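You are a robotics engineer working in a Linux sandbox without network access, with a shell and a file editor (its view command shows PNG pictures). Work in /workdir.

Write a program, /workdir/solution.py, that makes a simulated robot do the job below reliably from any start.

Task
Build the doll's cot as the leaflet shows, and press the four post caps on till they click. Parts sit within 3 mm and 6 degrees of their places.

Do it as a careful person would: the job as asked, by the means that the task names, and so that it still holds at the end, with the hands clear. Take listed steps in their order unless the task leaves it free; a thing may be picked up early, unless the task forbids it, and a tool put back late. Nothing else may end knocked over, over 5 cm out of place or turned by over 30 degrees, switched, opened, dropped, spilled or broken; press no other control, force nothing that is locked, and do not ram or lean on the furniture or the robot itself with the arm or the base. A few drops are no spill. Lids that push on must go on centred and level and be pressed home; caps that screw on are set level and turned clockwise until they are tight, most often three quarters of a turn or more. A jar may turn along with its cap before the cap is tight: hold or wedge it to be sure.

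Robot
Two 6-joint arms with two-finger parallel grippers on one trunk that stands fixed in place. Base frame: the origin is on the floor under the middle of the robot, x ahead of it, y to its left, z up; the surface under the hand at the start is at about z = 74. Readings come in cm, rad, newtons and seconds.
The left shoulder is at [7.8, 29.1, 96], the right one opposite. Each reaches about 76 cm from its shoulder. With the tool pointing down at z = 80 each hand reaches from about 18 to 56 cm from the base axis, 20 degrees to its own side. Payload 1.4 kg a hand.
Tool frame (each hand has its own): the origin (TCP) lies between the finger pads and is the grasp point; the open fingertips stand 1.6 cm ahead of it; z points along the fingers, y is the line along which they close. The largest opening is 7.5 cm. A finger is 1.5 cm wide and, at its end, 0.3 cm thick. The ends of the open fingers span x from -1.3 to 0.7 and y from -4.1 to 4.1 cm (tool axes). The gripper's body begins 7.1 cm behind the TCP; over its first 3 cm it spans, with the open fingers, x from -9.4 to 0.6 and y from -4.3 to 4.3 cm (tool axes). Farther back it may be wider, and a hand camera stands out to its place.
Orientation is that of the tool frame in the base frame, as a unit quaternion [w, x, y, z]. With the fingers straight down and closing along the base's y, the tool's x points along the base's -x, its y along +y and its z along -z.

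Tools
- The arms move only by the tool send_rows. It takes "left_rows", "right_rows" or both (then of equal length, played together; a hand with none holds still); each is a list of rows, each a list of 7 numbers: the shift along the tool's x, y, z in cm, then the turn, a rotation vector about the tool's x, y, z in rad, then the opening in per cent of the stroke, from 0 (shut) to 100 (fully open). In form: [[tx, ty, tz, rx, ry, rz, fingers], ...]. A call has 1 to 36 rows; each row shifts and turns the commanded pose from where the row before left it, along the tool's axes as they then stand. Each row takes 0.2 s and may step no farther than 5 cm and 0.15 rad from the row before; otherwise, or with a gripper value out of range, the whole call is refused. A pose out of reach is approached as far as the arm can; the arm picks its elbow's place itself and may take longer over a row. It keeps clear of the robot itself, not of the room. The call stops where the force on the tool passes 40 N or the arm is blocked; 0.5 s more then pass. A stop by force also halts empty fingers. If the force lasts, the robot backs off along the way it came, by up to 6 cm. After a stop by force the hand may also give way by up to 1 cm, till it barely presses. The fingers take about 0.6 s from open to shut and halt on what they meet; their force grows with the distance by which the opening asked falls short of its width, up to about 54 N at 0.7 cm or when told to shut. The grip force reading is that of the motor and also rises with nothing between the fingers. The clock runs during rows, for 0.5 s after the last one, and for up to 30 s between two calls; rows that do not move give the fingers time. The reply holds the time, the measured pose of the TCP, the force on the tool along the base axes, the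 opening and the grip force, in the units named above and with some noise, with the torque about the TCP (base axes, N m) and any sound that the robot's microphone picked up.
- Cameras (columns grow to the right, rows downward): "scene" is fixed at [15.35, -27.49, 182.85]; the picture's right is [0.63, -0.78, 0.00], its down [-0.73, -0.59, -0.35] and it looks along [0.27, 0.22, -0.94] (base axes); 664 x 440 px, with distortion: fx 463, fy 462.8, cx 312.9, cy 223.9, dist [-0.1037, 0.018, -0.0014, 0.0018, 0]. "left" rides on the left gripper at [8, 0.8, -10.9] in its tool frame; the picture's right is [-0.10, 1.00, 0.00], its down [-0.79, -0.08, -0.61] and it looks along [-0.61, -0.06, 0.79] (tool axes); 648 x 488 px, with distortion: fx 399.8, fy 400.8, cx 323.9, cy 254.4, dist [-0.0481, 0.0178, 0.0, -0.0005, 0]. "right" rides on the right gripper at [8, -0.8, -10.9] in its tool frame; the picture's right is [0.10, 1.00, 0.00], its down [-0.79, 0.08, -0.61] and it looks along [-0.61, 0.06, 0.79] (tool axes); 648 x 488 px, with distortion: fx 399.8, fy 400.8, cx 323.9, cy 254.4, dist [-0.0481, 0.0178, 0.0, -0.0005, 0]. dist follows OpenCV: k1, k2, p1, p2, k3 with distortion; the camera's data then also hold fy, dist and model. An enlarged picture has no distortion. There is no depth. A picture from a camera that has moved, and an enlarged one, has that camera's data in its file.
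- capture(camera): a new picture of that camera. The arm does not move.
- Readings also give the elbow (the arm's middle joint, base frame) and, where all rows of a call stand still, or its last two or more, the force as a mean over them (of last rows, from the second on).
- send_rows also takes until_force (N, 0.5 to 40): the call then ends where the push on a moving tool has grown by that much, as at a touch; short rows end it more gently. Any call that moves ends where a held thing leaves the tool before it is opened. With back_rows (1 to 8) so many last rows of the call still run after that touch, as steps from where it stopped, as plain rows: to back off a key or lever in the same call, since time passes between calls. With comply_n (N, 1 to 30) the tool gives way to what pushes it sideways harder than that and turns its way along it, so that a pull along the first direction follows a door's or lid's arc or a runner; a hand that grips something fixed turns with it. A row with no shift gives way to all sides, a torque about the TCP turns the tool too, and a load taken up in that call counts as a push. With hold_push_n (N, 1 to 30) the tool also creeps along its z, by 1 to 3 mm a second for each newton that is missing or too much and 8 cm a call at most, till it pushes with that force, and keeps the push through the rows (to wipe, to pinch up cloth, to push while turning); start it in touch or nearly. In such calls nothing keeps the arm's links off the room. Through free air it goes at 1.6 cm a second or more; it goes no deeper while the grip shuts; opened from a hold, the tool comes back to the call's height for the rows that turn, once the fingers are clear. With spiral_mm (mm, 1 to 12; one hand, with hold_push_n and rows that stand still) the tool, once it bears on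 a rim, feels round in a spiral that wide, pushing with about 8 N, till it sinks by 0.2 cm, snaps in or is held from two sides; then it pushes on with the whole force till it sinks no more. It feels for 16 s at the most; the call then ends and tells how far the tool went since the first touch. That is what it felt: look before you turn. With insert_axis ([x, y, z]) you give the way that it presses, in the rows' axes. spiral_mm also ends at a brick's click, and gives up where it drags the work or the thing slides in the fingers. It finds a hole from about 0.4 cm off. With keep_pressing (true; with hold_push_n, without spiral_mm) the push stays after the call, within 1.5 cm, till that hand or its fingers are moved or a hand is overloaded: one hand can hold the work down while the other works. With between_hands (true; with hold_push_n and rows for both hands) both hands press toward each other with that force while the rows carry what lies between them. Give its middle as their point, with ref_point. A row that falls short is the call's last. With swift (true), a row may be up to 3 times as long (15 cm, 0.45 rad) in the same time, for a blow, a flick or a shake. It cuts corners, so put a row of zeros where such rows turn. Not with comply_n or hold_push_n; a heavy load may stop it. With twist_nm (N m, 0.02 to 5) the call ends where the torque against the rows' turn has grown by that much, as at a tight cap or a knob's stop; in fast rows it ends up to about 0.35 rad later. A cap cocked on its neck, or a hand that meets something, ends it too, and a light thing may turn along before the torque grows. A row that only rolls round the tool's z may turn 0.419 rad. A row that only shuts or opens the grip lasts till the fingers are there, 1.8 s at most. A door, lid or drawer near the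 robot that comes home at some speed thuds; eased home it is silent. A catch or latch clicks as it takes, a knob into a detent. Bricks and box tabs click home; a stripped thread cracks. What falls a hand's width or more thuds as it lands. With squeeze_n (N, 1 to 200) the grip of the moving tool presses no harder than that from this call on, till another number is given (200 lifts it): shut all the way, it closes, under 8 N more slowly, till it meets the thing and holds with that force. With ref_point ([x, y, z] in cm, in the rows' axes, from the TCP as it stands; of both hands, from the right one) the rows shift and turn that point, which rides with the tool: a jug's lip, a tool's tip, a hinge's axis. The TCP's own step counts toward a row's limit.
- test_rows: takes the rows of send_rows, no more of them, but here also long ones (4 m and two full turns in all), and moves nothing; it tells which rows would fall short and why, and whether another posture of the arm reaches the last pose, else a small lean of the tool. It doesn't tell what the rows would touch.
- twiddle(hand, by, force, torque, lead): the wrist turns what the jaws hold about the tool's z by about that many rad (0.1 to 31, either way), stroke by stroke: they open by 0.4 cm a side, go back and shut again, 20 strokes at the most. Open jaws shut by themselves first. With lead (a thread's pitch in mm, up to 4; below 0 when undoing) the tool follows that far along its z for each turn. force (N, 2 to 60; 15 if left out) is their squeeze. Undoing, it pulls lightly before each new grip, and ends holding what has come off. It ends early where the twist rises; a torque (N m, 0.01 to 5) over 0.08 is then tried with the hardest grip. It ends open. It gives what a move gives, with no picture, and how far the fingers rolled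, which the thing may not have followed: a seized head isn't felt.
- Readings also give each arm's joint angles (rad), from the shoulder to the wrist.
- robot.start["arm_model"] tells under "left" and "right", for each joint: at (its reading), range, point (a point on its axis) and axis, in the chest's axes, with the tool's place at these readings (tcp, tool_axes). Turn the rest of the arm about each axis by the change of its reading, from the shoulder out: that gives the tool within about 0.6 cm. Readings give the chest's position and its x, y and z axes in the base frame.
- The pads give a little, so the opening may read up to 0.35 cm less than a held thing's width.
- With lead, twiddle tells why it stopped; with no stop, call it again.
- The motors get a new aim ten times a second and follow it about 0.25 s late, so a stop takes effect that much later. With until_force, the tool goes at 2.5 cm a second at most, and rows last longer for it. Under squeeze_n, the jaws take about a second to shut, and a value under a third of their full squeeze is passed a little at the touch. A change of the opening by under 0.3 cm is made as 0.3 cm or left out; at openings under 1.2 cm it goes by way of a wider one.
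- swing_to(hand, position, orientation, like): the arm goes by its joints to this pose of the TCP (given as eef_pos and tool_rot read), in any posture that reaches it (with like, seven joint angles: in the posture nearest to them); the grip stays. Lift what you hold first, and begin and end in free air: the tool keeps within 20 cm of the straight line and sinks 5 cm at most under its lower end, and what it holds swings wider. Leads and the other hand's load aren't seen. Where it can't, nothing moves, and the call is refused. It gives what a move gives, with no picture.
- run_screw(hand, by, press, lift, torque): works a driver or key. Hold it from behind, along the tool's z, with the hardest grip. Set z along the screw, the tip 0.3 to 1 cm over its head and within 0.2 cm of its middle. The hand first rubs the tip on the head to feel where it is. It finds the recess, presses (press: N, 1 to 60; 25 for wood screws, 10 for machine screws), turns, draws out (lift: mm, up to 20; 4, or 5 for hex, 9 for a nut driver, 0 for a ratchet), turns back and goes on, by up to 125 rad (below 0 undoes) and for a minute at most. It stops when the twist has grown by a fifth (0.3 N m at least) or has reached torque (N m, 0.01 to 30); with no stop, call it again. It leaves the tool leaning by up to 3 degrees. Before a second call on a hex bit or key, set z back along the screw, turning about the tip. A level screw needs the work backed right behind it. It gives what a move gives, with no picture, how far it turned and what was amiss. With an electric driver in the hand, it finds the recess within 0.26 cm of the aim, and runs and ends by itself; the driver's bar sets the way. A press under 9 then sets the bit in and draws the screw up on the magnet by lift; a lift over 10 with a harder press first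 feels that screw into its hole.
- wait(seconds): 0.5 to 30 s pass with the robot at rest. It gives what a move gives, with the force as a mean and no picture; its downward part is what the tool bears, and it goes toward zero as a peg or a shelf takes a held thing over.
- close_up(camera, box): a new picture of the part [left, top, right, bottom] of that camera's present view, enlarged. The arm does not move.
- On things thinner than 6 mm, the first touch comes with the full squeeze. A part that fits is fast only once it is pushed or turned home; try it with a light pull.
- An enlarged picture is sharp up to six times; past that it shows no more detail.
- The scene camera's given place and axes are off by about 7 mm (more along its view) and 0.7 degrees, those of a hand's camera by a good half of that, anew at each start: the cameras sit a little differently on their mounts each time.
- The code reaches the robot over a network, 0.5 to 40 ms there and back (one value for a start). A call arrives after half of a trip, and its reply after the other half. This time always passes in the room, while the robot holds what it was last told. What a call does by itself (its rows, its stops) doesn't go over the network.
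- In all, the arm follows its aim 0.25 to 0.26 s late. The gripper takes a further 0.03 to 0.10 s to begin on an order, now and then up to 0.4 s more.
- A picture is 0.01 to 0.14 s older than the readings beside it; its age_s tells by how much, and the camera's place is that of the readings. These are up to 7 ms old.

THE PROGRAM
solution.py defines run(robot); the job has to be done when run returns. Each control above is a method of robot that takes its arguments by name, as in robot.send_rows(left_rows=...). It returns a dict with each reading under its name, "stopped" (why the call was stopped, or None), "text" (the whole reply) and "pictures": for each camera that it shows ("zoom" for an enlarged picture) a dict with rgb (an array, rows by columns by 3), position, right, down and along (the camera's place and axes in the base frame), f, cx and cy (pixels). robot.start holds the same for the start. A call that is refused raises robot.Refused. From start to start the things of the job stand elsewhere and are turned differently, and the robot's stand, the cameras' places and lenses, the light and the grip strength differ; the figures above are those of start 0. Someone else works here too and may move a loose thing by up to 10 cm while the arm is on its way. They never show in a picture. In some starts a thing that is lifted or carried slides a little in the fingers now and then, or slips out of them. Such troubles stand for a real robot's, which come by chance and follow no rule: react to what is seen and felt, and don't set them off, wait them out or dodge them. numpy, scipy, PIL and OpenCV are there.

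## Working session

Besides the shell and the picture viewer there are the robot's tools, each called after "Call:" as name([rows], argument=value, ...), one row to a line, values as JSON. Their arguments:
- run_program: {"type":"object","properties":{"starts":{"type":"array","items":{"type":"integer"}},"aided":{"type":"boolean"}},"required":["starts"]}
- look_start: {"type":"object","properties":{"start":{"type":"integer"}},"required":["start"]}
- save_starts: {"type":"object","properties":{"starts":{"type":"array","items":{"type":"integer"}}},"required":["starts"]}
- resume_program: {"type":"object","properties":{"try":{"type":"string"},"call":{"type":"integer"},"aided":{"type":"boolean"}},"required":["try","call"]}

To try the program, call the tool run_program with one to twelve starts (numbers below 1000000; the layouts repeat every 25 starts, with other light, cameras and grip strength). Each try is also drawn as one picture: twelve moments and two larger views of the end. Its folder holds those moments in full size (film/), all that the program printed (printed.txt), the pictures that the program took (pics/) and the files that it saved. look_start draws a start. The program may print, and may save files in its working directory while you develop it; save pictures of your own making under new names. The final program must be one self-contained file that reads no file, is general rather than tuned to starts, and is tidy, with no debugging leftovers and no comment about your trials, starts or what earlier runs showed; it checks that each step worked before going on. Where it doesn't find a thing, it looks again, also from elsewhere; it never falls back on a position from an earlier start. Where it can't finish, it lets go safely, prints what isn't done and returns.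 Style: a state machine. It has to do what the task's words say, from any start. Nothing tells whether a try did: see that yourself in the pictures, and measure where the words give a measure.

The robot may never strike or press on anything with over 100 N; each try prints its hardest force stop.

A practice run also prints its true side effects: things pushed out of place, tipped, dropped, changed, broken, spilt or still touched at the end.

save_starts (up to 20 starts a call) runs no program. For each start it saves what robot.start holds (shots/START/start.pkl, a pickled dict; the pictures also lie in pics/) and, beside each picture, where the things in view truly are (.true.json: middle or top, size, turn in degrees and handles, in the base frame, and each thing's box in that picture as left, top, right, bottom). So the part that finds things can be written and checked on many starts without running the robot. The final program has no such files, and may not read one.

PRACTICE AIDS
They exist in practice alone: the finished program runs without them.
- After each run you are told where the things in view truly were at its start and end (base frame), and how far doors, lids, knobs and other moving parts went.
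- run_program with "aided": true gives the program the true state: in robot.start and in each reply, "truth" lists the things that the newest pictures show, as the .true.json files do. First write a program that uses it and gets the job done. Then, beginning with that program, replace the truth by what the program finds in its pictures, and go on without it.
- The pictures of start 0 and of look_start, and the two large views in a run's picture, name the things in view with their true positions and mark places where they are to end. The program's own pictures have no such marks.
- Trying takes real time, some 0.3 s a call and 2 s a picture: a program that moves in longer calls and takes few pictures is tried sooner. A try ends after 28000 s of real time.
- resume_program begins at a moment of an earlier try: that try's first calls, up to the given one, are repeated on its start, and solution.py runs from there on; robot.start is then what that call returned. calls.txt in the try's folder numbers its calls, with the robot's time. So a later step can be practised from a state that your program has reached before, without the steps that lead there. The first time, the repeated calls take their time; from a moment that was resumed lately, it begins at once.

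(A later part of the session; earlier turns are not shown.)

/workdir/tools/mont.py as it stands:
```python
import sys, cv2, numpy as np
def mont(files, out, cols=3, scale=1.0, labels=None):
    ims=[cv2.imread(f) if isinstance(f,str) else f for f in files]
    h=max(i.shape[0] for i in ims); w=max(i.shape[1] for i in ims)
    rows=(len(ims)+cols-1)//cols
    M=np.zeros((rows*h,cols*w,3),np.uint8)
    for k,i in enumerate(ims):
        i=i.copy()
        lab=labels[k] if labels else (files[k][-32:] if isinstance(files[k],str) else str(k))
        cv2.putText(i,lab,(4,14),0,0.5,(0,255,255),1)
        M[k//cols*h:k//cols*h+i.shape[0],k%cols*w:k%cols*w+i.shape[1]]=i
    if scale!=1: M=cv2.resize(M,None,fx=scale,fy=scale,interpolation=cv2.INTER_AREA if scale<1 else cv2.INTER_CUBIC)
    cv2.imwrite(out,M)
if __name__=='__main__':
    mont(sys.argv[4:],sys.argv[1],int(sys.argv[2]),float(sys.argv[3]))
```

```bash
cd /workdir; cat src/i_plan.py src/j_planner.py
```

```text
# ---------------------------------------------------------------- grasps and places

LEAST_GAP = 0.12  # between a hand and what it passes on its way straight up or down
HALF_TURNS, ALL_ROUND = (0.0, math.pi), np.arange(16) * math.pi / 8
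ACROSS = math.pi / 2


class Slot:
    """A part's place in the frame. On its way down the part enters a guide at each of the heights `entries`."""

    def __init__(self, kinds, x, y, z, *entries):
        self.kinds, self.place, self.entries = kinds, shift(x, y, z), entries
        self.heights = np.linspace(0, entries[0] + 1.5, 2 + int(entries[0] / 2))


BOARDS = (HEADBOARD, FOOTBOARD)
STEPS = [[Slot((SLAT,), x, 0, 3.8, 1.2, 0.75) for x in (-6.8, 0, 6.8)],
         [Slot(BOARDS, s * POST_X, 0, RAIL_TOP, PIN_TOP - RAIL_TOP, POST_TOP - RAIL_TOP) for s in BOTH],
         [Slot((SPINDLE,), x, s * POST_Y, RAIL_TOP - TENON, TENON) for s in BOTH for x in HOLES_X],
         [Slot((RAIL,), 0, s * POST_Y, POST_TOP, PIN_TOP - POST_TOP) for s in BOTH],
         [Slot((CAP,), sx * POST_X, sy * POST_Y, 14.9, PIN_TOP - 14.9) for sx in BOTH for sy in BOTH]]
SLOTS = [slot for step in STEPS for slot in step]


def built(site, step, but=None, slack=0.0):
    """The cot at a site as it is when a step is done."""
    slots = SLOTS[:SLOTS.index(step[-1]) + 1]
    return [Thing(FRAME, site, slack=slack)] + [Thing(slot.kinds[0], site @ slot.place, slack=slack) for slot in slots if slot is not but]


class Grasps:
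    """The ways to hold a kind of thing: poses[shape, turn] is the tool's pose in the thing's axes.

    A shape is (place, heading, pitch, width, cost); the turns are those that leave the thing as it was.
    """

    def __init__(self, shapes, turns, lift, spare):
        self.poses = np.array([[turn(z=t) @ tool_pose(*shape[:3]) for t in turns] for shape in shapes])
        self.pitches, self.widths, self.costs = np.array([shape[2:] for shape in shapes]).T
        self.heights, self.spare = np.linspace(0, lift, 3), spare


def tip_drop(pitch):
    """How far the fingertips reach below the TCP."""
    return max(z * math.cos(pitch) + max(front * math.sin(pitch), back * math.sin(pitch)) for z, front, back, _, _ in FINGER_SECTIONS[:2])


def board_grasps(kind):
    profile = kind.body.corners[kind.body.corners[:, 2] > 1]
    tops = {y: profile[abs(profile[:, 1] - y).argmin(), 2] for y in (0, -1.9, -3.8, -4.8, 1.9)}
    return Grasps([((0, y, top - 0.75), ACROSS, p, 0.6, 0.08 * abs(y) + max(y, 0) + 0.5 * abs(p - 0.3) + 5 * max(p - 0.9, 0))
                   for y, top in tops.items() for p in np.arange(0, 1.26, 0.05)], HALF_TURNS, 4.0, 0.9)


def lifted(poses, height):
    """Poses straight above; but a tool that leans backwards, as to reach under the robot's edge, withdraws along its fingers."""
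    return moved(poses, height * np.where(poses[..., 2, :1] > 0.25, poses[..., :3, 2] / np.minimum(poses[..., 2, 2:3], -0.5), (0, 0, 1)))


PITCHES = np.arange(0, 0.8, 0.15)
GRASPS = {
    SLAT: Grasps([((0, -y, 0.15 + tip_drop(p)), ACROSS, p, 3.6, cost + p) for y, cost in ((0, 0), (1.5, 0.15), (3, 0.3), (4.4, 1.5))
                  for p in (*PITCHES, 0.84)], HALF_TURNS, 4.0, 0.8),
    RAIL: Grasps([((-x, 0, 0.2 + tip_drop(p)), 0, p, 2.2, 0.15 * x + p + 6 * (x > 5)) for x in (0, 2.3, 4.6, 9.4, 11.5) for p in PITCHES],
                 HALF_TURNS, 4.0, 0.8),
    HEADBOARD: board_grasps(HEADBOARD),
    FOOTBOARD: board_grasps(FOOTBOARD),
    SPINDLE: Grasps([((0, 0, 9.0 - 1.5 * p), 0, p, 1.24, 1.5 * p) for p in np.arange(0, 0.95, 0.15)], ALL_ROUND, 3.5, 0.8),
    CAP: Grasps([((0, 0, 0.3 + tip_drop(p)), 0, p, 2.3, 1.5 * abs(p) + (p < 0)) for p in (-0.75, -0.6, -0.3, *PITCHES, 0.68)],
                np.arange(24) * math.pi / 12, 4.0, 0.9),
    FRAME: Grasps([((x, s * 5.9, 2.65 + tip_drop(p)), 0, p, 3.2, 0.3 * x) for s in BOTH
                   for x, p in ((0.4, 0.0), (1.4, 0.1), (3.6, 0.3), (5.2, 0.45), (6.2, 0.55), (6.8, 0.65))], HALF_TURNS, 6.0, 0.9)}
RELEASE = 0.45  # how far each finger backs off to let go
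PASSING_COST, RELAY_COST, AWKWARD, HOPELESS = 8.0, 8.0, 11.0, 100.0
FINGERTIPS = np.array([(x, y, 1.6) for x in FINGER_SECTIONS[0, 1:3] for y in (-0.22, 0.22)])


class Hooks:
    """Poses of the shut hand with its fingertips just behind an edge of a flat part; the `spots` there and the edges' `normals`."""

    def __init__(self, kind, count):
        (x, y), poses, spots, normals = kind.half, [], [], []
        shares = np.linspace(-1, 1, count) * (1 - 1.9 / max(x, y))
        edges = [(0, x, y * share) for share in (shares if y > x else [0])] + [(ACROSS, y, x * share) for share in (shares if x > y else [0])]
        for (facing, out, along), half_turn in itertools.product(edges, HALF_TURNS):
            edge = turn(z=facing + half_turn) @ shift(out, along, kind.height)
            for swerve, lean, roll in itertools.product(np.linspace(-1.2, 1.2, 9), (0.3, 0.55, 0.75, 0.9, 1.0), np.arange(-2, 3) * math.pi / 4):
                T = tool_pose((0, 0, 0), swerve, lean) @ turn(z=roll)
                tips, run = apply(T, FINGERTIPS), 0.5 / math.tan(1.38 - lean)
                tip = np.array([0.45 + run * math.cos(swerve), run * math.sin(swerve), -0.5])
                poses.append(edge @ moved(T, tip - [tips[:, 0].min(), tips[:, 1].mean(), tips[:, 2].min()]))
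                spots.append(edge[:3, 3])
                normals.append(edge[:3, 0])
        self.poses, self.spots, self.normals = np.array(poses)[:, None], np.array(spots), np.array(normals)


HOOKS = {SLAT: Hooks(SLAT, 3), RAIL: Hooks(RAIL, 7)}


def pinch_costs(room_left, least, scale):
    """Costs that rise steeply as the room for errors runs out."""
    share = scale / np.maximum(room_left, least)
    return np.where(room_left > least, share + share ** 2, np.inf)


def reach_costs(arm, poses, heights):
    """How awkward each pose and the way straight up from it is for an arm; infinite where it is out of reach."""
    q = arm.solve(np.array([lifted(poses, height) for height in (heights[0], heights[-1])]))
    return pinch_costs(room(q).min(0), LEAST_ROOM, 1.7) + 0.1 * q[0, ..., 5] ** 2


def gap_costs(hand, poses, heights, openings, things, wanted=True):
    """How tight the room for the hand is at poses[shape, turn] and on the way up; infinite where it would touch."""
    gap, wanted = np.zeros(poses.shape[:2]), np.broadcast_to(wanted, poses.shape[:2])
    for opening in np.unique(openings):
        some, balls = wanted & (openings == opening)[:, None], hand_balls(hand, opening)
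        if some.any():
            stack = [lifted(poses[some], height) for height in heights]
            least = np.minimum(clearance(stack, balls, things, 2.0), clearance(stack, guarded(balls), BODY, 2.0))
            gap[some] = least.reshape(len(heights), -1).min(0) * (height_over_table(poses[some], balls) > 0)
    return pinch_costs(gap, LEAST_GAP, 0.55)


def grasp_costs(arm, kind, place, things, heights=None):
    """The cost of each grasp of a thing at this place: to take it, or with `heights` to put it there."""
    grasps = GRASPS[kind]
    openings = grasps.widths + 2 * (grasps.spare if heights is None else RELEASE)
    poses, heights = place @ grasps.poses, grasps.heights if heights is None else heights
    costs = reach_costs(arm, poses, heights)
    return costs + gap_costs(arm.hand, poses, heights, openings, things, np.isfinite(costs))


@functools.cache
def fitting_costs(hand, kind, slot):
    """How tight each grasp is at a slot when the rest of its step is in place."""
    site, grasps, step = shift(z=TABLE), GRASPS[kind], next(step for step in STEPS if slot in step)
    return gap_costs(hand, site @ slot.place @ grasps.poses, slot.heights, grasps.widths + 2 * RELEASE, built(site, step, slot))


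@functools.cache
def passing_costs(kind):
    """The cost of passing a board from each shape of grasp to each other one: the backs of the hands have to lean apart."""
    grasps = GRASPS[kind]
    back = np.array([(np.interp(-z, -FINGER_SECTIONS[:, 0], FINGER_SECTIONS[:, 2]), 0, z, 1) for z in np.linspace(1.6, -12, 28)])
    backs = (back @ grasps.poses.swapaxes(-1, -2))[..., 1:3]
    gap = np.array([np.linalg.norm(own[:, None, None] - backs[:, 1], axis=-1).min((0, 2)) for own in backs[:, 0]])
    leans, apart = np.add.outer(grasps.pitches, grasps.pitches), -np.add.outer(grasps.poses[:, 0, 1, 3], grasps.poses[:, 0, 1, 3])
    return np.where((apart > np.maximum(3.7, 17 * (1.62 - leans))) & (gap > 1.8), PASSING_COST, np.inf)


def only(costs, shape, turn):
    """Costs that allow just one grasp."""
    costs = np.full_like(costs, np.inf)
    costs[shape, turn] = 0
    return costs


def differs(A, B, distance, angle):
    change = to_vec(inv(A) @ B)
    return norm(change[:3]) > distance or norm(change[3:]) > angle


def flat_places(xs, ys, height, yaws):
    return np.array([flat(x, y, height, yaw) for x, y, yaw in itertools.product(xs, ys, yaws)])


class Errand:
    """The best way for an arm to take a thing and put it somewhere, from the costs of the grasps at both ends.

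    `target` is where the thing ends: in the frame's axes if it goes into a slot, else in the room's.
    There the other arm takes it over if the errand has a `sequel`.
    """

    def __init__(self, arm, thing, taking, putting, target, slot=None):
        grasps = GRASPS[thing.kind]
        costs = grasps.costs + taking.min(1) + putting.min(1)
        shape = costs.argmin()
        self.arm, self.thing, self.slot, self.cost, self.sequel = arm, thing, slot, costs[shape], None
        self.grasp = grasps.poses[shape, taking[shape].argmin()]
        self.target = target @ grasps.poses[shape, putting[shape].argmin()] @ inv(self.grasp)
        self.width, self.spare, self.lift = grasps.widths[shape], grasps.spare, grasps.heights[-1]


class Drag:
    """A plan to hook a flat part with the fingertips and draw it along the table to `target`."""

    width, spare, lift, slot, sequel = 0.0, 0.0, 4.0, None, None

    def __init__(self, arm, thing, grasp, target, cost):
        self.arm, self.thing, self.grasp, self.target, self.cost = arm, thing, grasp, target, cost


def cheapest(errands):
    return min((errand for errand in errands if errand and np.isfinite(errand.cost)), key=lambda errand: errand.cost, default=None)


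# ---------------------------------------------------------------- what to do next

LOOSE = (SLAT, RAIL, CAP)
FOOTPRINT = np.array([(x, y, z, 1.6) for x in np.linspace(-POST_X, POST_X, 9) for y in np.linspace(-POST_Y, POST_Y, 5) for z in (1, 6, 14)])
MEETINGS = flat_places(range(24, 45, 5), range(-12, 13, 6), 0, np.arange(24) * math.pi / 12)
MEETING_HEIGHTS, BACK_OFF = (87, 91, 95), 6.0


def matched(costs):
    """The rows and columns of the cheapest one-to-one pairs, and their costs."""
    costs = np.minimum(costs, HOPELESS)
    rows, columns = optimize.linear_sum_assignment(costs)
    return rows, columns, costs[rows, columns]


class Planner:
    """Picks the next errand. Parts that cannot be taken when their turn comes are laid handy first,
    and the frame is moved to another `site` if some slot cannot be reached where it stands."""

    def __init__(self, arms, sight):
        self.arms, self.sight, self.frame = arms, sight, sight.frame
        self.filled, self.site, self.weighed, self.ground = {}, None, None, np.zeros((0, 2))
        self.setbacks, self.dice = 0, np.random.default_rng(0)

    def open_slots(self, step):
        return [slot for slot in step if slot not in self.filled]

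    def open_steps(self):
        return [step for step in STEPS if self.open_slots(step)]

    def spare(self, step):
        return [thing for thing in self.sight.known(but=self.filled.values()) if thing.kind in step[0].kinds]

    def standing(self, but=None):
        return [thing for thing in self.sight.known(but=[but]) if not isinstance(thing.root.parent, Arm)]

    def left_over(self, step, but=None):
        """What stands round the cot when a step begins."""
        used = [kind for earlier in STEPS[:STEPS.index(step)] for kind in earlier[0].kinds]
        return [thing for thing in self.standing(but) if thing.root is not self.frame and thing.kind not in used]

    def later(self, site, step, part):
        """What may stand round a part when its turn comes."""
        return self.left_over(step, part) + built(site, step, slack=0.5)

    def note_ground(self):
        """There is table wherever a thing has stood, and in between."""
        feet = [apply(thing.pose, thing.kind.body.corners[thing.kind.body.corners[:, 2] < 1]) for thing in self.standing() if thing.parent is None]
        self.ground = np.vstack([self.ground, np.vstack(feet)[:, :2]])
        self.ground = self.ground[ConvexHull(self.ground).vertices]

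    def on_table(self, kind, places):
        edges = ConvexHull(self.ground).equations
        corners = np.array([(sx * kind.half[0], sy * kind.half[1], 0, 1) for sx in BOTH for sy in BOTH]) @ places.transpose(0, 2, 1)
        return (corners[..., :2] @ edges[:, :2].T + edges[:, 2]).max((1, 2)) < 0.5

    def free_places(self, kind, pitch, balls, things):
        """Places on the table with room for a thing, and how much room there is."""
        yaws = np.arange(0, max(kind.symmetry - 0.1, 0.1), math.pi / 12)
        places = flat_places(np.arange(22, 62, pitch), np.arange(-56, 30, pitch), TABLE, yaws)
        places = places[self.on_table(kind, places)]
        gap = clearance(places, balls, things, 6.0)
        return places[gap > 1.5], gap[gap > 1.5]

    # ---- costs

    def varied(self, costs):
        """After a setback, other ways than the best ones get a chance."""
        return costs + self.dice.uniform(0, min(self.setbacks, 3), costs.shape)

    def takings(self, arm, part, things):
        if isinstance(part.parent, Arm):
            apart = np.linalg.norm((GRASPS[part.kind].poses - inv(part.place)) * [10, 10, 10, 1], axis=(2, 3))
            return np.where((apart == apart.min()) & (part.parent is arm), 0.0, np.inf)
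        return self.varied(grasp_costs(arm, part.kind, part.pose, things))

    def puttings(self, arm, kind, site, slot, things):
        costs = self.varied(grasp_costs(arm, kind, site @ slot.place, things, slot.heights))
        return np.where(GRASPS[kind].pitches[:, None] < 0, np.inf, costs)

    def cot_at(self, site, slack=0.0):
        """The frame and what is in it now, as they would stand at a site."""
        return [Thing(thing.kind, site @ inv(self.frame.pose) @ thing.pose, slack=slack) for thing in self.sight.group(self.frame)]

    def takeable(self, part, things):
        return any(grasp_costs(arm, part.kind, part.pose, things).min() < AWKWARD for arm in self.arms.values())

    def stranded(self):
        return [part for part in self.standing() if part.kind in LOOSE and part.parent is None and not self.takeable(part, self.standing(part))]

    def supply(self, part, things):
        """The cost of getting a part into each hand in each shape of grasp: at once, and by any means."""
        grasps = GRASPS[part.kind]
        direct = np.array([self.takings(arm, part, things).min(1) for arm in self.arms.values()]) + grasps.costs
        if part.kind in BOARDS:
            return direct, np.minimum(direct, (direct[::-1, :, None] + passing_costs(part.kind)).min(1) + grasps.costs)
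        return direct, np.minimum(direct, RELAY_COST + grasps.costs)

    def pairings(self, site, step):
        """A part for each open slot: (slot, part, cost, whether it can go there at once), with the frame at a site."""
        slots, parts = self.open_slots(step), self.spare(step)
        supplies = [self.supply(part, self.later(site, step, part)) for part in parts]
        fits = [{kind: np.array([self.puttings(arm, kind, site, slot, self.left_over(step) + built(site, step, slot)).min(1) for arm in self.arms.values()])
                 for kind in slot.kinds} for slot in slots]
        costs = np.array([[(supply + fit[part.kind]).min((1, 2)) for part, supply in zip(parts, supplies)] for fit in fits]).reshape(len(slots), -1, 2)
        return [(slots[i], parts[j], cost, costs[i, j, 0] <= cost) for i, j, cost in zip(*matched(costs[..., 1]))]

    def rough_costs(self, sites, step):
        """About what a step costs with the frame at each of many sites."""
        def fit(arm, kind, slot):
            tight = fitting_costs(arm.hand, kind, slot)
            costs, free = np.full((len(sites), *tight.shape), np.inf), np.isfinite(tight)
            costs[:, free] = reach_costs(arm, sites[:, None] @ (slot.place @ GRASPS[kind].poses[free]), slot.heights) + tight[free]
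            return costs.min(2)

        parts = self.spare(step)
        supplies = [self.supply(part, [thing for thing in self.left_over(step, part) if thing.kind not in LOOSE])[1] for part in parts]
        fits = [{kind: np.stack([fit(arm, kind, slot) for arm in self.arms.values()], 1) for kind in slot.kinds} for slot in self.open_slots(step)]
        costs = np.array([[(supply + fit[part.kind]).min((1, 2)) for part, supply in zip(parts, supplies)] for fit in fits])
        return np.array([matched(costs[..., k])[2].sum() for k in range(len(sites))]) if parts else 0.0

    # ---- errands

    def in_the_way(self, site):
        return [thing for thing in self.standing() if thing.kind in LOOSE and thing.parent is None and clearance(site, FOOTPRINT, [thing])[0] < 1.2]

    def frame_errand(self, site):
        """Carries the frame to a site along a straight line."""
        things = [thing for thing in self.standing() if thing not in self.in_the_way(site)]
        others, there = [thing for thing in things if thing.root is not self.frame], self.cot_at(site)
        errands = []
        for arm in self.arms.values():
            errand = Errand(arm, self.frame, self.takings(arm, self.frame, things), grasp_costs(arm, FRAME, site, others + there), site)
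            way = raised([between(self.frame.pose, errand.target, share) for share in np.linspace(0, 1, 12)], errand.lift)
            if (np.isfinite(errand.cost) and clearance(way, FOOTPRINT, others).min() > 0.8 and room(arm.solve(way @ errand.grasp)).min() > LEAST_ROOM
                    and clearance(way @ errand.grasp, hand_balls(arm.hand, errand.width), others + BODY).min() > 0.8):
                errands.append(errand)
        return cheapest(errands)

    def outlook(self, site, stranded):
        """The costs of the rest of the job with the frame at a site."""
        costs = [cost for step in self.open_steps() for _, _, cost, _ in self.pairings(site, step)]
        for part in stranded:
            step = next(step for step in STEPS if part.kind in step[0].kinds)
            soon = [thing for thing in self.standing(part) if thing.root is not self.frame] + self.cot_at(site, 0.5)
            if part in self.in_the_way(site) or not any(self.takeable(part, things) or self.drag(part, things)
                                                        for things in (soon, self.later(site, step, part))):
                costs.append(HOPELESS)
        return costs

    def better_site(self):
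        """Where the frame has to go for all parts and slots to be in reach, or None if it may as well stay."""
        here, stranded = self.frame.pose, self.stranded()
        costs = self.outlook(here, stranded)
        if max(costs) < 2 * AWKWARD:
            return None
        fixed = [thing for thing in self.standing() if thing.kind not in LOOSE and thing.root is not self.frame]
        sites, gap = self.free_places(FRAME, 2.5, FOOTPRINT, fixed)
        turns = wrap(np.arctan2(sites[:, 1, 0], sites[:, 0, 0]) - yaw_of(here), math.pi)
        sites[:, :3, :3] = hinge(2, yaw_of(here) + turns)[:, :3, :3]
        effort = 0.15 * np.linalg.norm(sites[:, :3, 3] - here[:3, 3], axis=1) + 1.5 * abs(turns) + 8 / gap
        effort += sum(RELAY_COST / 2 * (clearance(sites, FOOTPRINT, [thing]) < 1.2) for thing in self.standing() if thing.kind in LOOSE)
        guess = effort + sum(2 * (12 - clearance(sites, FOOTPRINT, [part], 12)) for part in stranded)
        guess += np.min([(reach_costs(arm, sites[:, None, None] @ GRASPS[FRAME].poses, (0,)).min(2) + self.takings(arm, self.frame, fixed).min(1)).min(1)
                         for arm in self.arms.values()], 0)
        near = np.argsort(guess)[:min(1200, np.isfinite(guess).sum())]
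        near = near[np.argsort(guess[near] + sum(self.rough_costs(sites[near], step) for step in self.open_steps()))]
        options = [(sum(costs) - AWKWARD / 2, True, here)]
        for k in near[:300]:
            errand = all(differs(site, sites[k], 3.0, 0.3) for *_, site in options) and self.frame_errand(sites[k])
            if errand:
                costs = self.outlook(sites[k], stranded)
                options.append((sum(costs) + effort[k] + errand.cost, max(costs) >= HOPELESS, sites[k]))
            if len(options) > 30 or sum(not hopeless for _, hopeless, _ in options) > 5:
                break
        best = min(options, key=lambda option: option[0])
        return None if best is options[0] else best[2]

    def relay(self, part, step=None, slot=None):
        """Lays a part down nearby; for a slot, so that a hand can take it from there when its turn comes."""
        kind, grasps, things, arms = part.kind, GRASPS[part.kind], self.standing(but=part), list(self.arms.values())
        site = self.frame.pose if self.site is None else self.site
        spots, gap = self.free_places(kind, 3.0, skin_balls(kind, np.eye(4)), things + [Thing(PLOT, T) for T in (site, self.frame.pose)])
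        takings = [self.takings(arm, part, things) for arm in arms]
        reach = np.stack([reach_costs(arm, spots[:, None, None] @ grasps.poses, grasps.heights).min(2) for arm in arms], 1) + grasps.costs
        costs = (reach + np.min(takings, 2)).min((1, 2)) + 0.05 * np.linalg.norm(spots[:, :3, 3] - part.pose[:3, 3], axis=1) + 6 / gap
        if slot:
            fits = np.array([self.puttings(arm, kind, site, slot, self.left_over(step, part) + built(site, step, slot)).min(1) for arm in arms])
            costs += (reach + fits).min((1, 2))
        for k in np.argsort(costs)[:min(40, np.isfinite(costs).sum())]:
            errand = cheapest(Errand(arm, part, taking, grasp_costs(arm, kind, spots[k], things), spots[k]) for arm, taking in zip(arms, takings))
            if errand and (not slot or (self.supply(Thing(kind, spots[k]), self.later(site, step, part))[0] + fits).min() < RELAY_COST):
                return errand
        return None

    def drag(self, part, things):
        """Draws a flat part to where it can be taken, or at least nearer."""
        if part.kind not in HOOKS:
            return None
        hooks, skin, drags = HOOKS[part.kind], skin_balls(part.kind, np.eye(4)), []
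        poses, least = part.pose @ hooks.poses, min(clearance(part.pose, skin, things)[0] - 0.1, 0.8)

        def hook_costs(arm, by, wanted):
            costs = np.where(wanted < HOPELESS, reach_costs(arm, moved(poses, by), (0, Drag.lift)), np.inf)
            return costs + gap_costs(arm.hand, moved(poses, by), (0, Drag.lift), np.zeros(len(poses)), things, np.isfinite(costs))

        for arm in self.arms.values():
            first, pulls = self.varied(0.5 * hook_costs(arm, (0, 0, 0), 0.0)) + 3 * poses[..., 2, 2], []
            for swerve, length in itertools.product(np.linspace(-1.6, 1.6, 9), (4, 7, 10, 14, 19, 25)) if np.isfinite(first).any() else ():
                by = -apply(turn(z=azimuth(arm.hand, part.pose[:3, 3]) + swerve), (length, 0, 0))
                way = unit(by) @ part.pose[:3, :3]
                costs = first + np.where(hooks.normals @ way < -0.6, 3 * hooks.normals @ way + 0.4 * abs(np.cross(hooks.spots, way)[:, 2]), np.inf)[:, None]
                if (np.isfinite(costs).any() and self.on_table(part.kind, moved(part.pose, by)[None])[0]
                        and clearance([moved(part.pose, share * by) for share in np.linspace(0, 1, length)], skin, things).min() > least):
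                    taking = min(grasp_costs(other, part.kind, moved(part.pose, by), things).min() for other in self.arms.values())
                    taking = min(taking, AWKWARD if length * math.cos(swerve) > 3 else np.inf)
                    pulls.append((2 * taking + 0.2 * length + 0.5 * abs(swerve) + costs, by))
            for costs, by in sorted(pulls, key=lambda pull: pull[0].min())[:5]:
                costs = costs + 0.2 * hook_costs(arm, by, hook_costs(arm, by / 2, costs))
                drags.append(Drag(arm, part, hooks.poses[costs.argmin(), 0], moved(part.pose, by), costs.min()))
        return cheapest(drags)

    def handover(self, giver, part, slot):
        """One hand takes a board and passes it, high over the table, to the other, which sets it in."""
        grasps, things = GRASPS[part.kind], self.standing(but=part)
        taker = next(arm for arm in self.arms.values() if arm is not giver)
        taking, putting = self.takings(giver, part, things), self.puttings(taker, part.kind, self.frame.pose, slot, things)
        places = np.vstack([raised(MEETINGS, height) for height in MEETING_HEIGHTS])
        places = places[clearance(places, skin_balls(part.kind, np.eye(4)), things) > 3]

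        def meeting_costs(arm, poses):
            return sum(reach_costs(arm, places[:, None] @ (poses @ shift(z=-back)), (0,)) for back in (0, BACK_OFF)) / 2

        ends = (taking.min(1) + grasps.costs)[:, None] + passing_costs(part.kind) + putting.min(1) + grasps.costs
        givings, gettings = np.unravel_index(np.argsort(ends, axis=None)[:200:8], ends.shape)
        costs = ends[givings, gettings] + meeting_costs(giver, grasps.poses[givings, 0]) + meeting_costs(taker, grasps.poses[gettings, 1])
        for best in np.argsort(costs, axis=None)[:min(300, np.isfinite(costs).sum())]:
            k, pair = np.unravel_index(best, costs.shape)
            given, got = givings[pair], gettings[pair]
            if all(gaps(places[k] @ T @ [shift(), shift(z=-BACK_OFF)], hand_balls(arm.hand, 4), things + BODY).min() > 2.5
                   for arm, T in ((giver, grasps.poses[given, 0]), (taker, grasps.poses[got, 1]))):
                errand = Errand(giver, part, taking, only(taking, given, 0), places[k])
                errand.sequel = Errand(taker, part, only(putting, got, 1), putting, slot.place, slot)
                errand.cost = costs[k, pair]
                return errand
        return None

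    def insertion(self, part, slot):
        things = self.standing(but=part)
        errand = cheapest(Errand(arm, part, self.takings(arm, part, things), self.puttings(arm, part.kind, self.frame.pose, slot, things), slot.place, slot)
                          for arm in self.arms.values())
        if part.kind in BOARDS and (errand is None or errand.cost > PASSING_COST):
            return cheapest([errand] + [self.handover(arm, part, slot) for arm in self.arms.values()])
        return errand

    def preparation(self):
        """The next errand that has to come before the building, if there is one."""
        self.note_ground()
        errand = next(filter(None, (self.drag(part, self.standing(part)) for part in self.stranded())), None)
        if errand:
            return errand
        if self.weighed is None or differs(self.weighed, self.frame.pose, 1.5, 0.15):
            self.site, self.weighed = self.better_site(), self.frame.pose
        site = self.frame.pose if self.site is None else self.site
        blocking = [] if self.site is None else self.in_the_way(site)
        for step in self.open_steps():
            if step[0].kinds[0] in LOOSE:
                for slot, part, cost, direct in self.pairings(site, step):
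                    if part in blocking or not direct and cost < HOPELESS:
                        errand = self.relay(part, step, slot) or part in blocking and self.relay(part)
                        if errand:
                            return errand
        return None if self.site is None else self.frame_errand(site)

    def moving_on(self, slot, part):
        """A spindle gets to the other hand by way of a hole that can be filled again."""
        return cheapest(self.insertion(placed, slot) for hole, placed in self.filled.items() if placed.kind is SPINDLE and self.insertion(part, hole))

    def next_insertion(self, held):
        """Far slots are filled first, as parts in the near ones could bar the way."""
        step = self.open_steps()[0]
        pairs = [(slot, part) for slot, part, *_ in self.pairings(self.frame.pose, step)]
        pairs.sort(key=lambda pair: -apply(self.frame.pose, pair[0].place[:3, 3])[0])
        for slot, part in pairs + list(itertools.product(self.open_slots(step), self.spare(step))):
            if held in (None, part):
                errand = self.insertion(part, slot) or part.kind is SPINDLE and not held and self.moving_on(slot, part)
                if errand:
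                    return errand
        return None

    def next_errand(self, held):
        if held is self.frame:
            return None
        if held:
            fitting = held in self.spare(self.open_steps()[0]) and not (held.kind in LOOSE and self.setbacks % 3 == 2)
            return fitting and self.next_insertion(held) or held.kind in LOOSE and self.relay(held) or None
        return self.preparation() or self.next_insertion(None)
```

```bash
cd /workdir; cat src/g_sight.py
```

```text
# ---------------------------------------------------------------- finding things

# How freely things are fitted: shifts in cm and turns in rad, in the room's axes or, in a hand, the tool's.
ON_TABLE = np.array([1.0, 1.0, 0.25, 0.006, 0.006, 0.1])
IN_PLACE = np.array([0.05, 0.05, 0.4, 0.03, 0.03, 0.01])
ASKEW = np.array([0.3, 0.3, 0.6, 0.1, 0.1, 0.05])
IN_HAND = np.array([0.12, 0.06, 0.12, 0.012, 0.01, 0.012])
SLID = np.array([0.6, 0.06, 0.6, 0.012, 0.12, 0.012])
FRAME_MOVED, FRAME_NUDGED = np.array([3.0, 3.0, 0.2]), np.array([0.1, 0.1, 0.008])
FRAME_FLOOR, FINGER_FLOOR = (0.02, 0.001, 0.0), (0.03, 0.01, 0.002)
HELD_FLOOR, WATCHED_FLOOR = (0.02, 0.003, 0.0), (0.03, 0.004, 0.1)


def nudged(T, x):
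    """The pose shifted along, and turned about, the room's axes."""
    return shift(*(T[:3, 3] + x[:3])) @ turn(*x[3:]) @ pose(T[:3, :3])


class View:
    """A picture from a hand's camera, with the readings of that moment."""

    def __init__(self, calibration, hand, q, opening, picture):
        self.calibration, self.hand, self.q, self.opening, self.picture = calibration, hand, q, opening, picture

    @property
    def camera(self):
        return self.calibration.camera(self.hand, self.q)

    def fingers(self):
        return hand_scene(self.calibration.mount(self.hand), self.opening)

    def scene(self, things):
        back = inv(self.camera)
        return [(thing.kind.body, back @ thing.pose) for thing in things] + self.fingers()

    def ground(self, rays, height):
        """Where rays of the camera meet a level plane, and how far off that is."""
        camera = self.camera
        rays = rays @ camera[:3, :3].T
        distance = (height - camera[2, 3]) / np.minimum(rays[..., 2], -0.05)
        return camera[:3, 3] + rays * distance[..., None], distance


class Sight:
    """The kit's things and where the pictures show them. A thing whose root has no place is not found yet."""

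    def __init__(self, link, calibration):
        self.link, self.calibration, self.greys = link, calibration, {hand: [] for hand in SIDE}
        self.frame, self.leaflet, stand, rack = Thing(FRAME), Thing(LEAFLET), Thing(STAND), Thing(RACK)
        self.kit = [self.frame, self.leaflet, *(Thing(kind) for kind in [RAIL] * 2 + [SLAT] * 3 + [CAP] * 4), stand, rack]
        self.kit += [Thing(SPINDLE, place, stand) for place in STAND_PLACES]
        self.kit += [Thing(kind, place, rack) for kind, place in RACK_PLACES.items()]

    def known(self, but=()):
        return [thing for thing in self.kit if thing.root.place is not None and thing not in but]

    def missing(self):
        return [thing for thing in self.kit if thing.place is None]

    def group(self, root):
        return [root] + [thing for thing in self.kit if thing.parent is root]

    def look(self, arm):
        greys = self.greys[arm.hand]
        picture = Picture(self.link.robot.capture(camera=arm.hand)["pictures"][arm.hand])
        if len(greys) < 7:
            greys.append(picture.grey)
        picture.grey = np.median(greys, axis=0)
        return View(self.calibration, arm.hand, arm.q, arm.opening, picture)

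    # ---- the camera's seat on the hand

    def learn_mount(self, views):
        """Finds the open fingers in the mean of some views, where all else is blurred."""
        hand, calibration, picture = views[0].hand, self.calibration, copy.copy(views[0].picture)
        picture.rgb, picture.masks = np.mean([view.picture.rgb for view in views], axis=0), {}
        for view in views:
            view.picture.grey = picture.grey = views[-1].picture.grey
        tool = inv(calibration.mount(hand))

        def scene_at(T):
            return hand_scene(inv(T), views[0].opening)

        scene = scene_at(tool)
        outlines = [Outline(picture, scene, i) for i in range(2)]
        points = np.vstack([apply(scene[o.index][1], o.points) for o in outlines])[::2]
        across = np.vstack([o.across for o in outlines])[::2].astype(np.float32)
        shifts = np.array(list(itertools.product(*[np.arange(-0.8, 0.81, 0.06)] * 2, np.arange(-1.05, 1.1, 0.15))))
        pixels, dark = picture.project(points + shifts[:, None]).astype(np.float32), picture.mask(METAL, 1)
        inner, outer = (cv2.remap(dark, pixels + d * across, None, cv2.INTER_LINEAR) for d in (-2, 2))
        first = shift(*shifts[np.tanh(2 * (inner - outer)).mean(1).argmax()]) @ tool
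        fit = calibration.fit(picture, lambda x: inv(calibration.mount(hand, x)), scene_at, FINGER_FLOOR, (5, 3, 2), first, 2)
        if not fit.good(100, 0.4, 0.1):
            raise Trouble(f"the {hand} camera does not show its fingers")
        calibration.learn(fit)

    # ---- the frame

    def fit_frame(self, view, first):
        calibration, others = self.calibration, self.known(but=[self.frame])
        rails = [thing for thing in others if thing.kind is RAIL and thing.parent is self.frame]
        others = rails + [thing for thing in others if thing not in rails]
        held = view.scene([thing for thing in others if isinstance(thing.parent, Arm)])
        around = [(thing.kind.body, inv(self.frame.pose) @ thing.pose) for thing in others if not isinstance(thing.parent, Arm)]
        return calibration.fit(view.picture, lambda x: inv(calibration.camera(view.hand, view.q, x)) @ calibration.frame(x),
                               lambda T: [(FRAME.body, T)] + [(body, T @ place) for body, place in around] + held,
                               FRAME_FLOOR, (10, 6, 3, 2), first, 1 + len(rails))

    def frame_guesses(self, view, wide):
        """Poses of the frame before the camera, the likeliest first, and whether the frame would have moved."""
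        if self.frame.place is not None:
            yield None, False
            scene = view.scene([self.frame] + self.known(but=[self.frame]))
            first = slide(view.picture, scene, rolls=np.linspace(-0.08, 0.08, 5))[0] @ scene[0][1]
            yield first, False
            yield first, True
        if wide:
            for T in self.guesses(view, self.frame):
                scene = [(FRAME.body, inv(view.camera) @ T)] + view.fingers()
                yield slide(view.picture, scene, 20, np.linspace(-0.1, 0.1, 7))[0] @ scene[0][1], True

    def sight_frame(self, view, wide=False):
        """Finds the frame in a view and learns from it. Returns the fit, or None."""
        calibration, was = self.calibration, self.frame.place
        calibration.renew_play(view.hand, view.q)
        before = calibration.x.copy(), calibration.P.copy()
        for first, anew in self.frame_guesses(view, wide):
            if anew:
                T = view.camera @ first
                if was is not None and abs(wrap(yaw_of(T) - yaw_of(was))) > math.pi / 2:
                    first, T = first @ turn(z=math.pi), T @ turn(z=math.pi)
                calibration.put_frame(T, FRAME_MOVED)
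                self.frame.place = calibration.frame()
            fit = self.fit_frame(view, first)
            if fit.good(200 if anew else 50, 0.55 if anew else 0.5 + 10 / (fit.count + 1)) and norm(fit.x) < 6:
                calibration.learn(fit)
                self.frame.place = calibration.frame()
                return fit
            (calibration.x, calibration.P), self.frame.place = (v.copy() for v in before), was
        return None

    # ---- loose things

    def seeds(self, view, root):
        """Places on the table where a view shows the thing's colour and nothing known accounts for it."""
        kind, picture = root.kind, view.picture
        if kind is LEAFLET:
            return [self.frame.pose[:2, 3] + [behind, 0] for behind in (16, 26, 36)], 10.0
        free = ~picture.cover(view.scene(self.known(but=self.group(root))), 4)
        v, u = np.nonzero((picture.mask(kind.material, 4)[:free.shape[0], :free.shape[1]] > 0.6) & free)
        level = TABLE + min(kind.height / 2, 5)
        points, distance = view.ground(picture.rays(4 * np.c_[u, v] + 1.5), level)
        area = (4 / picture.f[0]) ** 2 * distance ** 3 / (view.camera[2, 3] - level)
        cell, seeds = max(3.0, 0.6 * kind.half.max()), []
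        cells = np.floor(points[:, :2] / cell)
        for one in np.unique(cells[(distance < 85) & (points[:, 0] > 8)], axis=0):
            inside = (cells == one).all(1)
            if area[inside].sum() > min(0.5 * kind.half.prod(), 0.12 * cell ** 2):
                seeds.append((area[inside].sum(), points[inside, :2].mean(0)))
        return [seed for _, seed in sorted(seeds, key=lambda s: -s[0])[:24]], cell

    def guesses(self, view, root):
        """Poses at which the thing's outline lies on its colours, best first."""
        members = [(thing.kind.body, np.eye(4) if thing is root else thing.place) for thing in self.group(root)]
        members, back, fingers = members[:1] if root is self.frame else members, inv(view.camera), view.fingers()
        kind, middle = root.kind, np.array([0, 0, min(root.kind.height / 2, 5)])
        period = 2 * math.pi if kind is RACK else kind.symmetry
        yaws = np.linspace(-0.3, 0.3, 9) if kind is LEAFLET else np.arange(0, period + 0.01, min(1.7 / kind.half.max(), 0.3))

        def slid(T, reach):
            was = apply(back @ T, middle)
            M, score = slide(view.picture, [(body, back @ T @ place) for body, place in members] + fingers,
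                             view.picture.f[0] * reach / norm(was), shrink=4, tracked=len(members))
            return score, flat(*view.ground(unit(apply(M, was)), TABLE + middle[2])[0][:2], TABLE, yaw_of(T))

        seeds, reach = self.seeds(view, root)
        found = []
        for seed in seeds:
            T = max((slid(flat(*seed, TABLE, yaw), reach) for yaw in yaws), key=lambda guess: guess[0])[1]
            found.append(max((slid(T @ turn(z=d), 2.0) for d in (-0.08, -0.04, 0, 0.04, 0.08)), key=lambda guess: guess[0]))
        return [T for score, T in sorted(found, key=lambda guess: -guess[0])[:4] if score > 0.2]

    def fit_loose(self, view, root, reaches=(10, 6, 3, 2)):
        """Fits a thing on the table, with all that stands in it."""
        group, back, start = self.group(root), inv(view.camera), root.pose
        members = [(thing.kind.body, inv(start) @ thing.pose) for thing in group]
        start, rest = flat(*start[:2, 3], TABLE, yaw_of(start)), view.scene(self.known(but=group))

        def scene_of(x):
            T = back @ nudged(start, x)
            return [(body, T @ place) for body, place in members] + rest

        fit = Fit(view.picture, scene_of, ON_TABLE, reaches, len(members))
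        fit.pose = nudged(start, fit.x)
        return fit

    def agreement(self, views, root):
        """The share of the thing's outline that all the views confirm."""
        group = self.group(root)
        scenes = [(view.picture, view.scene(group + self.known(but=group))) for view in views]
        outlines = [Outline(picture, scene, i, most=100).search(3) for picture, scene in scenes for i in range(len(group))]
        return joined(outlines, "coloured").sum() / ((~joined(outlines, "faint")).sum() + 10)

    def overlaps(self, root):
        waist = skin_balls(root.kind, np.eye(4)) * [1, 1, 0, 0] + [0, 0, min(root.kind.height / 2, 1.2), 0]
        return root.kind is not LEAFLET and clearance(root.pose, waist, self.known(but=self.group(root)))[0] < -0.35

    def find(self, root, views):
        """Searches the views for a thing that has no place."""
        for view in views:
            for T in self.guesses(view, root):
                root.place = T
                fit = self.fit_loose(view, root)
                root.place = fit.pose
                if fit.good(30, 0.35 if root.kind is LEAFLET else 0.6) and not self.overlaps(root) and self.agreement(views, root) > 0.45:
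                    return fit
            root.place = None
        return None

    def sight_loose(self, view, root):
        """Finds a thing on the table anew, where it was or elsewhere in the view."""
        was, group = root.place, self.group(root)
        scene = view.scene(group + self.known(but=group))
        for reach in (0, 50):
            if reach:
                middle = apply(slide(view.picture, scene, reach, tracked=len(group))[0] @ scene[0][1], (0, 0, root.kind.height / 2))
                root.place = flat(*view.ground(unit(middle), TABLE + root.kind.height / 2)[0][:2], TABLE, yaw_of(was))
            fit = self.fit_loose(view, root, (16, 10, 6, 3, 2))
            if fit.good(30, 0.6, 0.3):
                root.place = fit.pose
                return fit
        root.place = None
        return self.find(root, [view])

    def nearest_first(self, views, point):
        """The views that have a point well inside their picture."""
        seen = [(apply(inv(view.camera), point), view) for view in views]
        return [view for at, view in sorted(seen, key=lambda s: norm(s[0])) if at[2] > 5 and view.picture.inside(view.picture.project(at), 25)]

    def take_stock(self, views):
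        """Finds what has no place yet, and places the rest anew. Tells whether the frame is among them."""
        if self.frame.place is None:
            views = sorted(views, key=lambda view: -view.picture.mask(WOOD, 4).sum())
            first = next((view for view in views if self.sight_frame(view, wide=True)), None)
            if first is None:
                return False
            for view in sorted(views, key=lambda view: view.hand != first.hand):
                if view is not first:
                    self.sight_frame(view)
        for root in self.kit[1:]:
            if root.parent is None and (root.place is not None or self.find(root, views)):
                for view in self.nearest_first(views, apply(root.pose, (0, 0, root.kind.height / 2)))[:4]:
                    fit = self.fit_loose(view, root)
                    if fit.good(30, 0.6, 0.4):
                        root.place = fit.pose
                        break
        return True

    # ---- parts in a hand or in the frame

    def fit_placed(self, view, part, askew=False):
        """Fits a part in the frame: about where it should be, or `askew` from several heights."""
        back, rest, fits = inv(view.camera), view.scene(self.known(but=[part])), []
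        for height in (0, 0.6, 1.2, 2.4) if askew else (0,):
            start = raised(part.pose, height)
            fits.append(Fit(view.picture, lambda x: [(part.kind.body, back @ nudged(start, x))] + rest,
                            *((ASKEW, (16, 10, 6, 3, 2)) if askew else (IN_PLACE, (8, 4, 2)))))
            fits[-1].pose = nudged(start, fits[-1].x)
        return max(fits, key=lambda fit: fit.hits)

    def sight_held(self, view, part):
        """Finds how a part lies between the fingers of either hand, also after it has slid. Returns the fit, or None."""
        calibration, arm, rest = self.calibration, part.parent, view.scene(self.known(but=[part]))
        calibration.renew_play(arm.hand, arm.q)
        before, floor = calibration.P, HELD_FLOOR if view.hand == arm.hand else WATCHED_FLOOR

        def seen_at(x):
            return inv(calibration.camera(view.hand, view.q, x)) @ calibration.tool(arm.hand, arm.q, x) @ calibration.held(x)

        def fitted(spread, reaches):
            calibration.P = before.copy()
            calibration.doubt(calibration.HELD, spread)
            return calibration.fit(view.picture, seen_at, lambda T: [(part.kind.body, T)] + rest, floor, reaches), calibration.P

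        fit, doubted = fitted(IN_HAND / 5, (8, 4, 2))
        if not fit.good(25, 0.75, 0.4) or norm(fit.x) > 3:
            for reaches in ((12, 6, 3, 2), (30, 18, 10, 6, 3, 2)):
                slid = fitted(SLID, reaches)
                if slid[0].hits > 1.18 * fit.hits + 3 * (norm(slid[0].x) - norm(fit.x)):
                    fit, doubted = slid
        if not fit.good(25, 0.5, 0.0):
            calibration.P = before
            return None
        calibration.P = doubted
        calibration.learn(fit)
        part.place = calibration.held()
        return fit
```

```bash
cd /workdir; awk '$1>1140 && $1<1400' runs/027_start103/log.txt | cut -c1-220 | head -130
```

```text
(no output)
```

```bash
cd /workdir; cat tools/devwrap.py tools/dbg.py | head -190
```

```text
# ================================================================ development wrapper
import pickle, time, io, base64, traceback, sys
np.set_printoptions(precision=3, suppress=True, linewidth=200)
LOG = open("log.txt", "w")
CALLS = [0]
PICS = [0]
T0 = time.process_time()


def dbg(*a):
    print(f"[{CALLS[0]} p{PICS[0]} {time.process_time() - T0:.0f}s]", *a, file=LOG, flush=True)


class Spy:
    def __init__(s, robot):
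        s.robot, s.start, s.Refused, s.truth, s.trace = robot, robot.start, robot.Refused, {}, []

    def __getattr__(s, name):
        def f(**k):
            CALLS[0] += 1
            r = getattr(s.robot, name)(**k)
            if r.get("pictures"):
                PICS[0] += 1
                s.last_truth = r.get("truth")
            if r.get("stopped"):
                dbg("STOPPED", r["stopped"])
            t = r.get("text", "")
            if r.get("heard"):
                dbg("HEARD", r["heard"])
            if "sound" in t or "short" in t or "click" in t or "thud" in t:
                dbg("TEXT", [l for l in t.split("\n") if any(w in l for w in ("sound", "short", "click", "thud"))])
            return r
        return f


class Pk(pickle.Pickler):
    def persistent_id(s, o):
        if isinstance(o, Spy):
            return "ROBOT"
        if isinstance(o, Picture) and not s.pictures:
            return "NONE"
        if o is NO_FORCE:
            return "NO_FORCE"
        if isinstance(o, Slot):
            return SLOTS.index(o)
        if isinstance(o, (Kind, type)):
            for k, v in globals().items():
                if v is o and k not in ("Rotation", "ConvexHull", "ROBOT"):
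                    return k


def dump(job, name, state, pictures=False):
    with open(name, "wb") as f:
        p = Pk(f); p.pictures = pictures; p.dump((job, state, CALLS[0]))


def undump(data, robot):
    u = pickle.Unpickler(io.BytesIO(data))
    u.persistent_load = lambda k: robot if k == "ROBOT" else None if k == "NONE" else SLOTS[k] if isinstance(k, int) else globals()[k]
    return u.load()


_look = Sight.look
VIEWS = []
def look(self, arm):
    v = _look(self, arm)
    VIEWS.append(dict(pic=PICS[0], call=CALLS[0], hand=v.hand, q=v.q, opening=v.opening, grey=v.picture.grey, x=self.calibration.x.copy(), P=self.calibration.P.copy(), gripped=self.calibration.gripped, readings={k: v for k, v in self.link.readings.items() if k not in ('pictures', 'truth')}, poses=[None if t.root.place is None else t.pose for t in self.kit], truth=self.link.robot.last_truth))
    v.number = PICS[0]
    return v
Sight.look = look

_sf = Sight.sight_frame
def sight_frame(self, view, wide=False):
    f = _sf(self, view, wide)
    dbg("frame in", view.number, view.hand, f and f"{f.count} {f.share:.2f} {f.colour:.2f} {f.support:.2f} x={norm(f.x):.1f}", self.calibration.x[56:59])
    return f
Sight.sight_frame = sight_frame

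def truth_error(sight, part):
    """estimated minus true centre of the part, in the frame's axes"""
    th = sight.link.robot.last_truth or []
    F = [t for t in th if t["name"] == "cot frame"]
    if not F:
        return None
    yaw = math.radians(F[0]["yaw"]); own = yaw_of(sight.frame.pose)
    T = flat(*F[0]["centre"][:2], 74, own + wrap(yaw - own, math.pi))
    mine = apply(inv(sight.frame.pose) @ part.pose, (0, 0, part.kind.height / 2))
    best = min(th, key=lambda t: norm(apply(inv(T), t["centre"]) - mine) + 9 * (t is F[0]))
    return (mine - apply(inv(T), best["centre"])).round(2), best["tilt"]


def fs(f):
    return f and f"n={f.count} {f.share:.2f} {f.colour:.2f} {f.support:.2f} x={norm(f.x):.1f}"
_sh = Sight.sight_held
def sight_held(self, view, part):
    f = _sh(self, view, part)
    dbg("  held in", view.number, fs(f), self.calibration.x[59:], "ERR", truth_error(self, part))
    return f
Sight.sight_held = sight_held
_sl = Sight.sight_loose
def sight_loose(self, view, root):
    f = _sl(self, view, root)
    dbg("  loose", root.kind.name, view.number, fs(f))
    return f
Sight.sight_loose = sight_loose


def run(robot):
    spy = Spy(robot)
    if RESUME:
        job, state, CALLS[0] = undump(base64.b64decode(RESUME), spy)
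        state = getattr(job, state)
    else:
        job = Job(spy)
        state = job.survey
    try:
        while state:
            p = getattr(job, "errand", None)
            dbg("==", state.__name__, *([p.arm.hand, p.thing.kind.name, p.thing.pose[:2, 3].round(), "to", p.target[:3, 3].round(1), f"pitch {math.acos(min(1, -p.grasp[2, 2])):.2f} at", p.grasp[:3, 3].round(1), f"cost {p.cost:.1f}"] if p and state.__name__ in ("approach", "hand_over", "carry") else []))
            dump(job, f"state_{CALLS[0]:04d}_{state.__name__}.pk", state.__name__)
            if STOP(job, state):
                break
            state = job.step(state) if hasattr(job, "step") else state()
    except Exception:
        dbg(traceback.format_exc())
        print("EXC", traceback.format_exc()[-300:])
    dump(job, "state_end.pk", state and state.__name__)
    pickle.dump(VIEWS, open("views.pk", "wb"))
    dbg("end")
    END(job)


RESUME = None
STOP = lambda job, state: False
END = lambda job: None
import cv2, numpy as np, pickle, json, sys, glob
sys.path.insert(0,'/workdir/tools')
from mont import mont
np.set_printoptions(precision=3,suppress=True,linewidth=170)
def load(*names):
    ns={}
    if not names: names=[f.split('/')[-1][:-3] for f in sorted(glob.glob('/workdir/src/*.py'))]
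    [exec(compile(open(f'/workdir/src/{n}.py').read(),f'/workdir/src/{n}.py','exec'),ns) for n in names]
    return ns
def loadpic(path):
    d=json.load(open(path.replace('.png','.json'))); d['rgb']=cv2.imread(path)[:,:,::-1]; return d
def draw(ns,pic,scene,outlines=(),k=2,wire=True):
    im=cv2.resize(pic.rgb[:,:,::-1].astype(np.uint8),None,fx=k,fy=k,interpolation=cv2.INTER_CUBIC)
    P=lambda p:(int(round((p[0]+0.5)*k-0.5)),int(round((p[1]+0.5)*k-0.5)))
    if wire:
      for body,T in scene:
        if not len(body.samples): continue
        pts=ns['apply'](T,body.samples[:,:3]); px=pic.project(pts); ok=pic.inside(px)&(pts[:,2]>1)
        n=body.samples[:,6:].reshape(-1,2,3)@T[:3,:3].T; fc=np.einsum('nij,nj->ni',n,pts)<0
        ok&=(fc[:,0]!=fc[:,1])|((n[:,0]*n[:,1]).sum(1)<0.8)
        d,_=ns['cast'](scene,ns['unit'](pts[ok])); vis=d>np.linalg.norm(pts[ok],axis=1)-0.1
        for p in px[ok][vis]: cv2.circle(im,P(p),1,(255,255,0),-1)
    for o in outlines:
        m=np.full(len(o.points),9.); m[o.found]=abs(o.misses(scene[o.index][1]))[o.found]
        px=pic.project(ns['apply'](scene[o.index][1],o.points))
        for p,e in zip(px,m): cv2.circle(im,P(p),1,(0,255,0) if e<1 else (0,0,255),-1)
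    return im
import io
def loadjob(ns,path):
    u=pickle.Unpickler(open(path,'rb')); u.persistent_load=lambda k: None if k in("ROBOT","NONE") else ns['SLOTS'][k] if isinstance(k,int) else ns[k]
    return u.load()
def truth_of(s):
    th={}
    for c in ['scene','left','right']:
        for t in json.load(open(f'/workdir/shots/{s%25}/pics/000_{c}.true.json'))['things']: th[(t['name'],tuple(t['centre']))]=t
    return list(th.values())
def runpic(run,n):
    fs=sorted(glob.glob(f'/workdir/runs/{run}/pics/*.png')); return fs[n]
def views_of(ns,d,cal):
    fs=[f for f in sorted(glob.glob(d+'/pics/*.png'),key=lambda f:int(f.split('/')[-1].split('_')[0])) if not f.split('/')[-1].startswith('000')]
    V=pickle.load(open(d+'/views.pk','rb'))
    def get(n):
        v=[v for v in V if v['pic']==n][0]
        w=ns['View'](cal,v['hand'],v['q'],v['opening'],ns['Picture'](loadpic(fs[n-1]),v['grey'])); w.truth=v['truth']; w.number=n; return w
    return get
def restore(ns,d,n,state=None):
    """job as it was just before picture n was used; the view"""
    V=pickle.load(open(d+'/views.pk','rb')); v=[v for v in V if v['pic']==n][0]
    fs=sorted(f for f in glob.glob(d+'/state_[0-9]*.pk') if int(f.split('/')[-1].split('_')[1])<v['call'])
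    import os; fs.sort(key=os.path.getmtime)
    job,_,_=loadjob(ns,state or fs[-1]); job.calibration.x=v['x'].copy()
    if 'P' in v: job.calibration.P=v['P'].copy(); job.calibration.gripped=v['gripped']; job.link.readings=v['readings']
    else:
```

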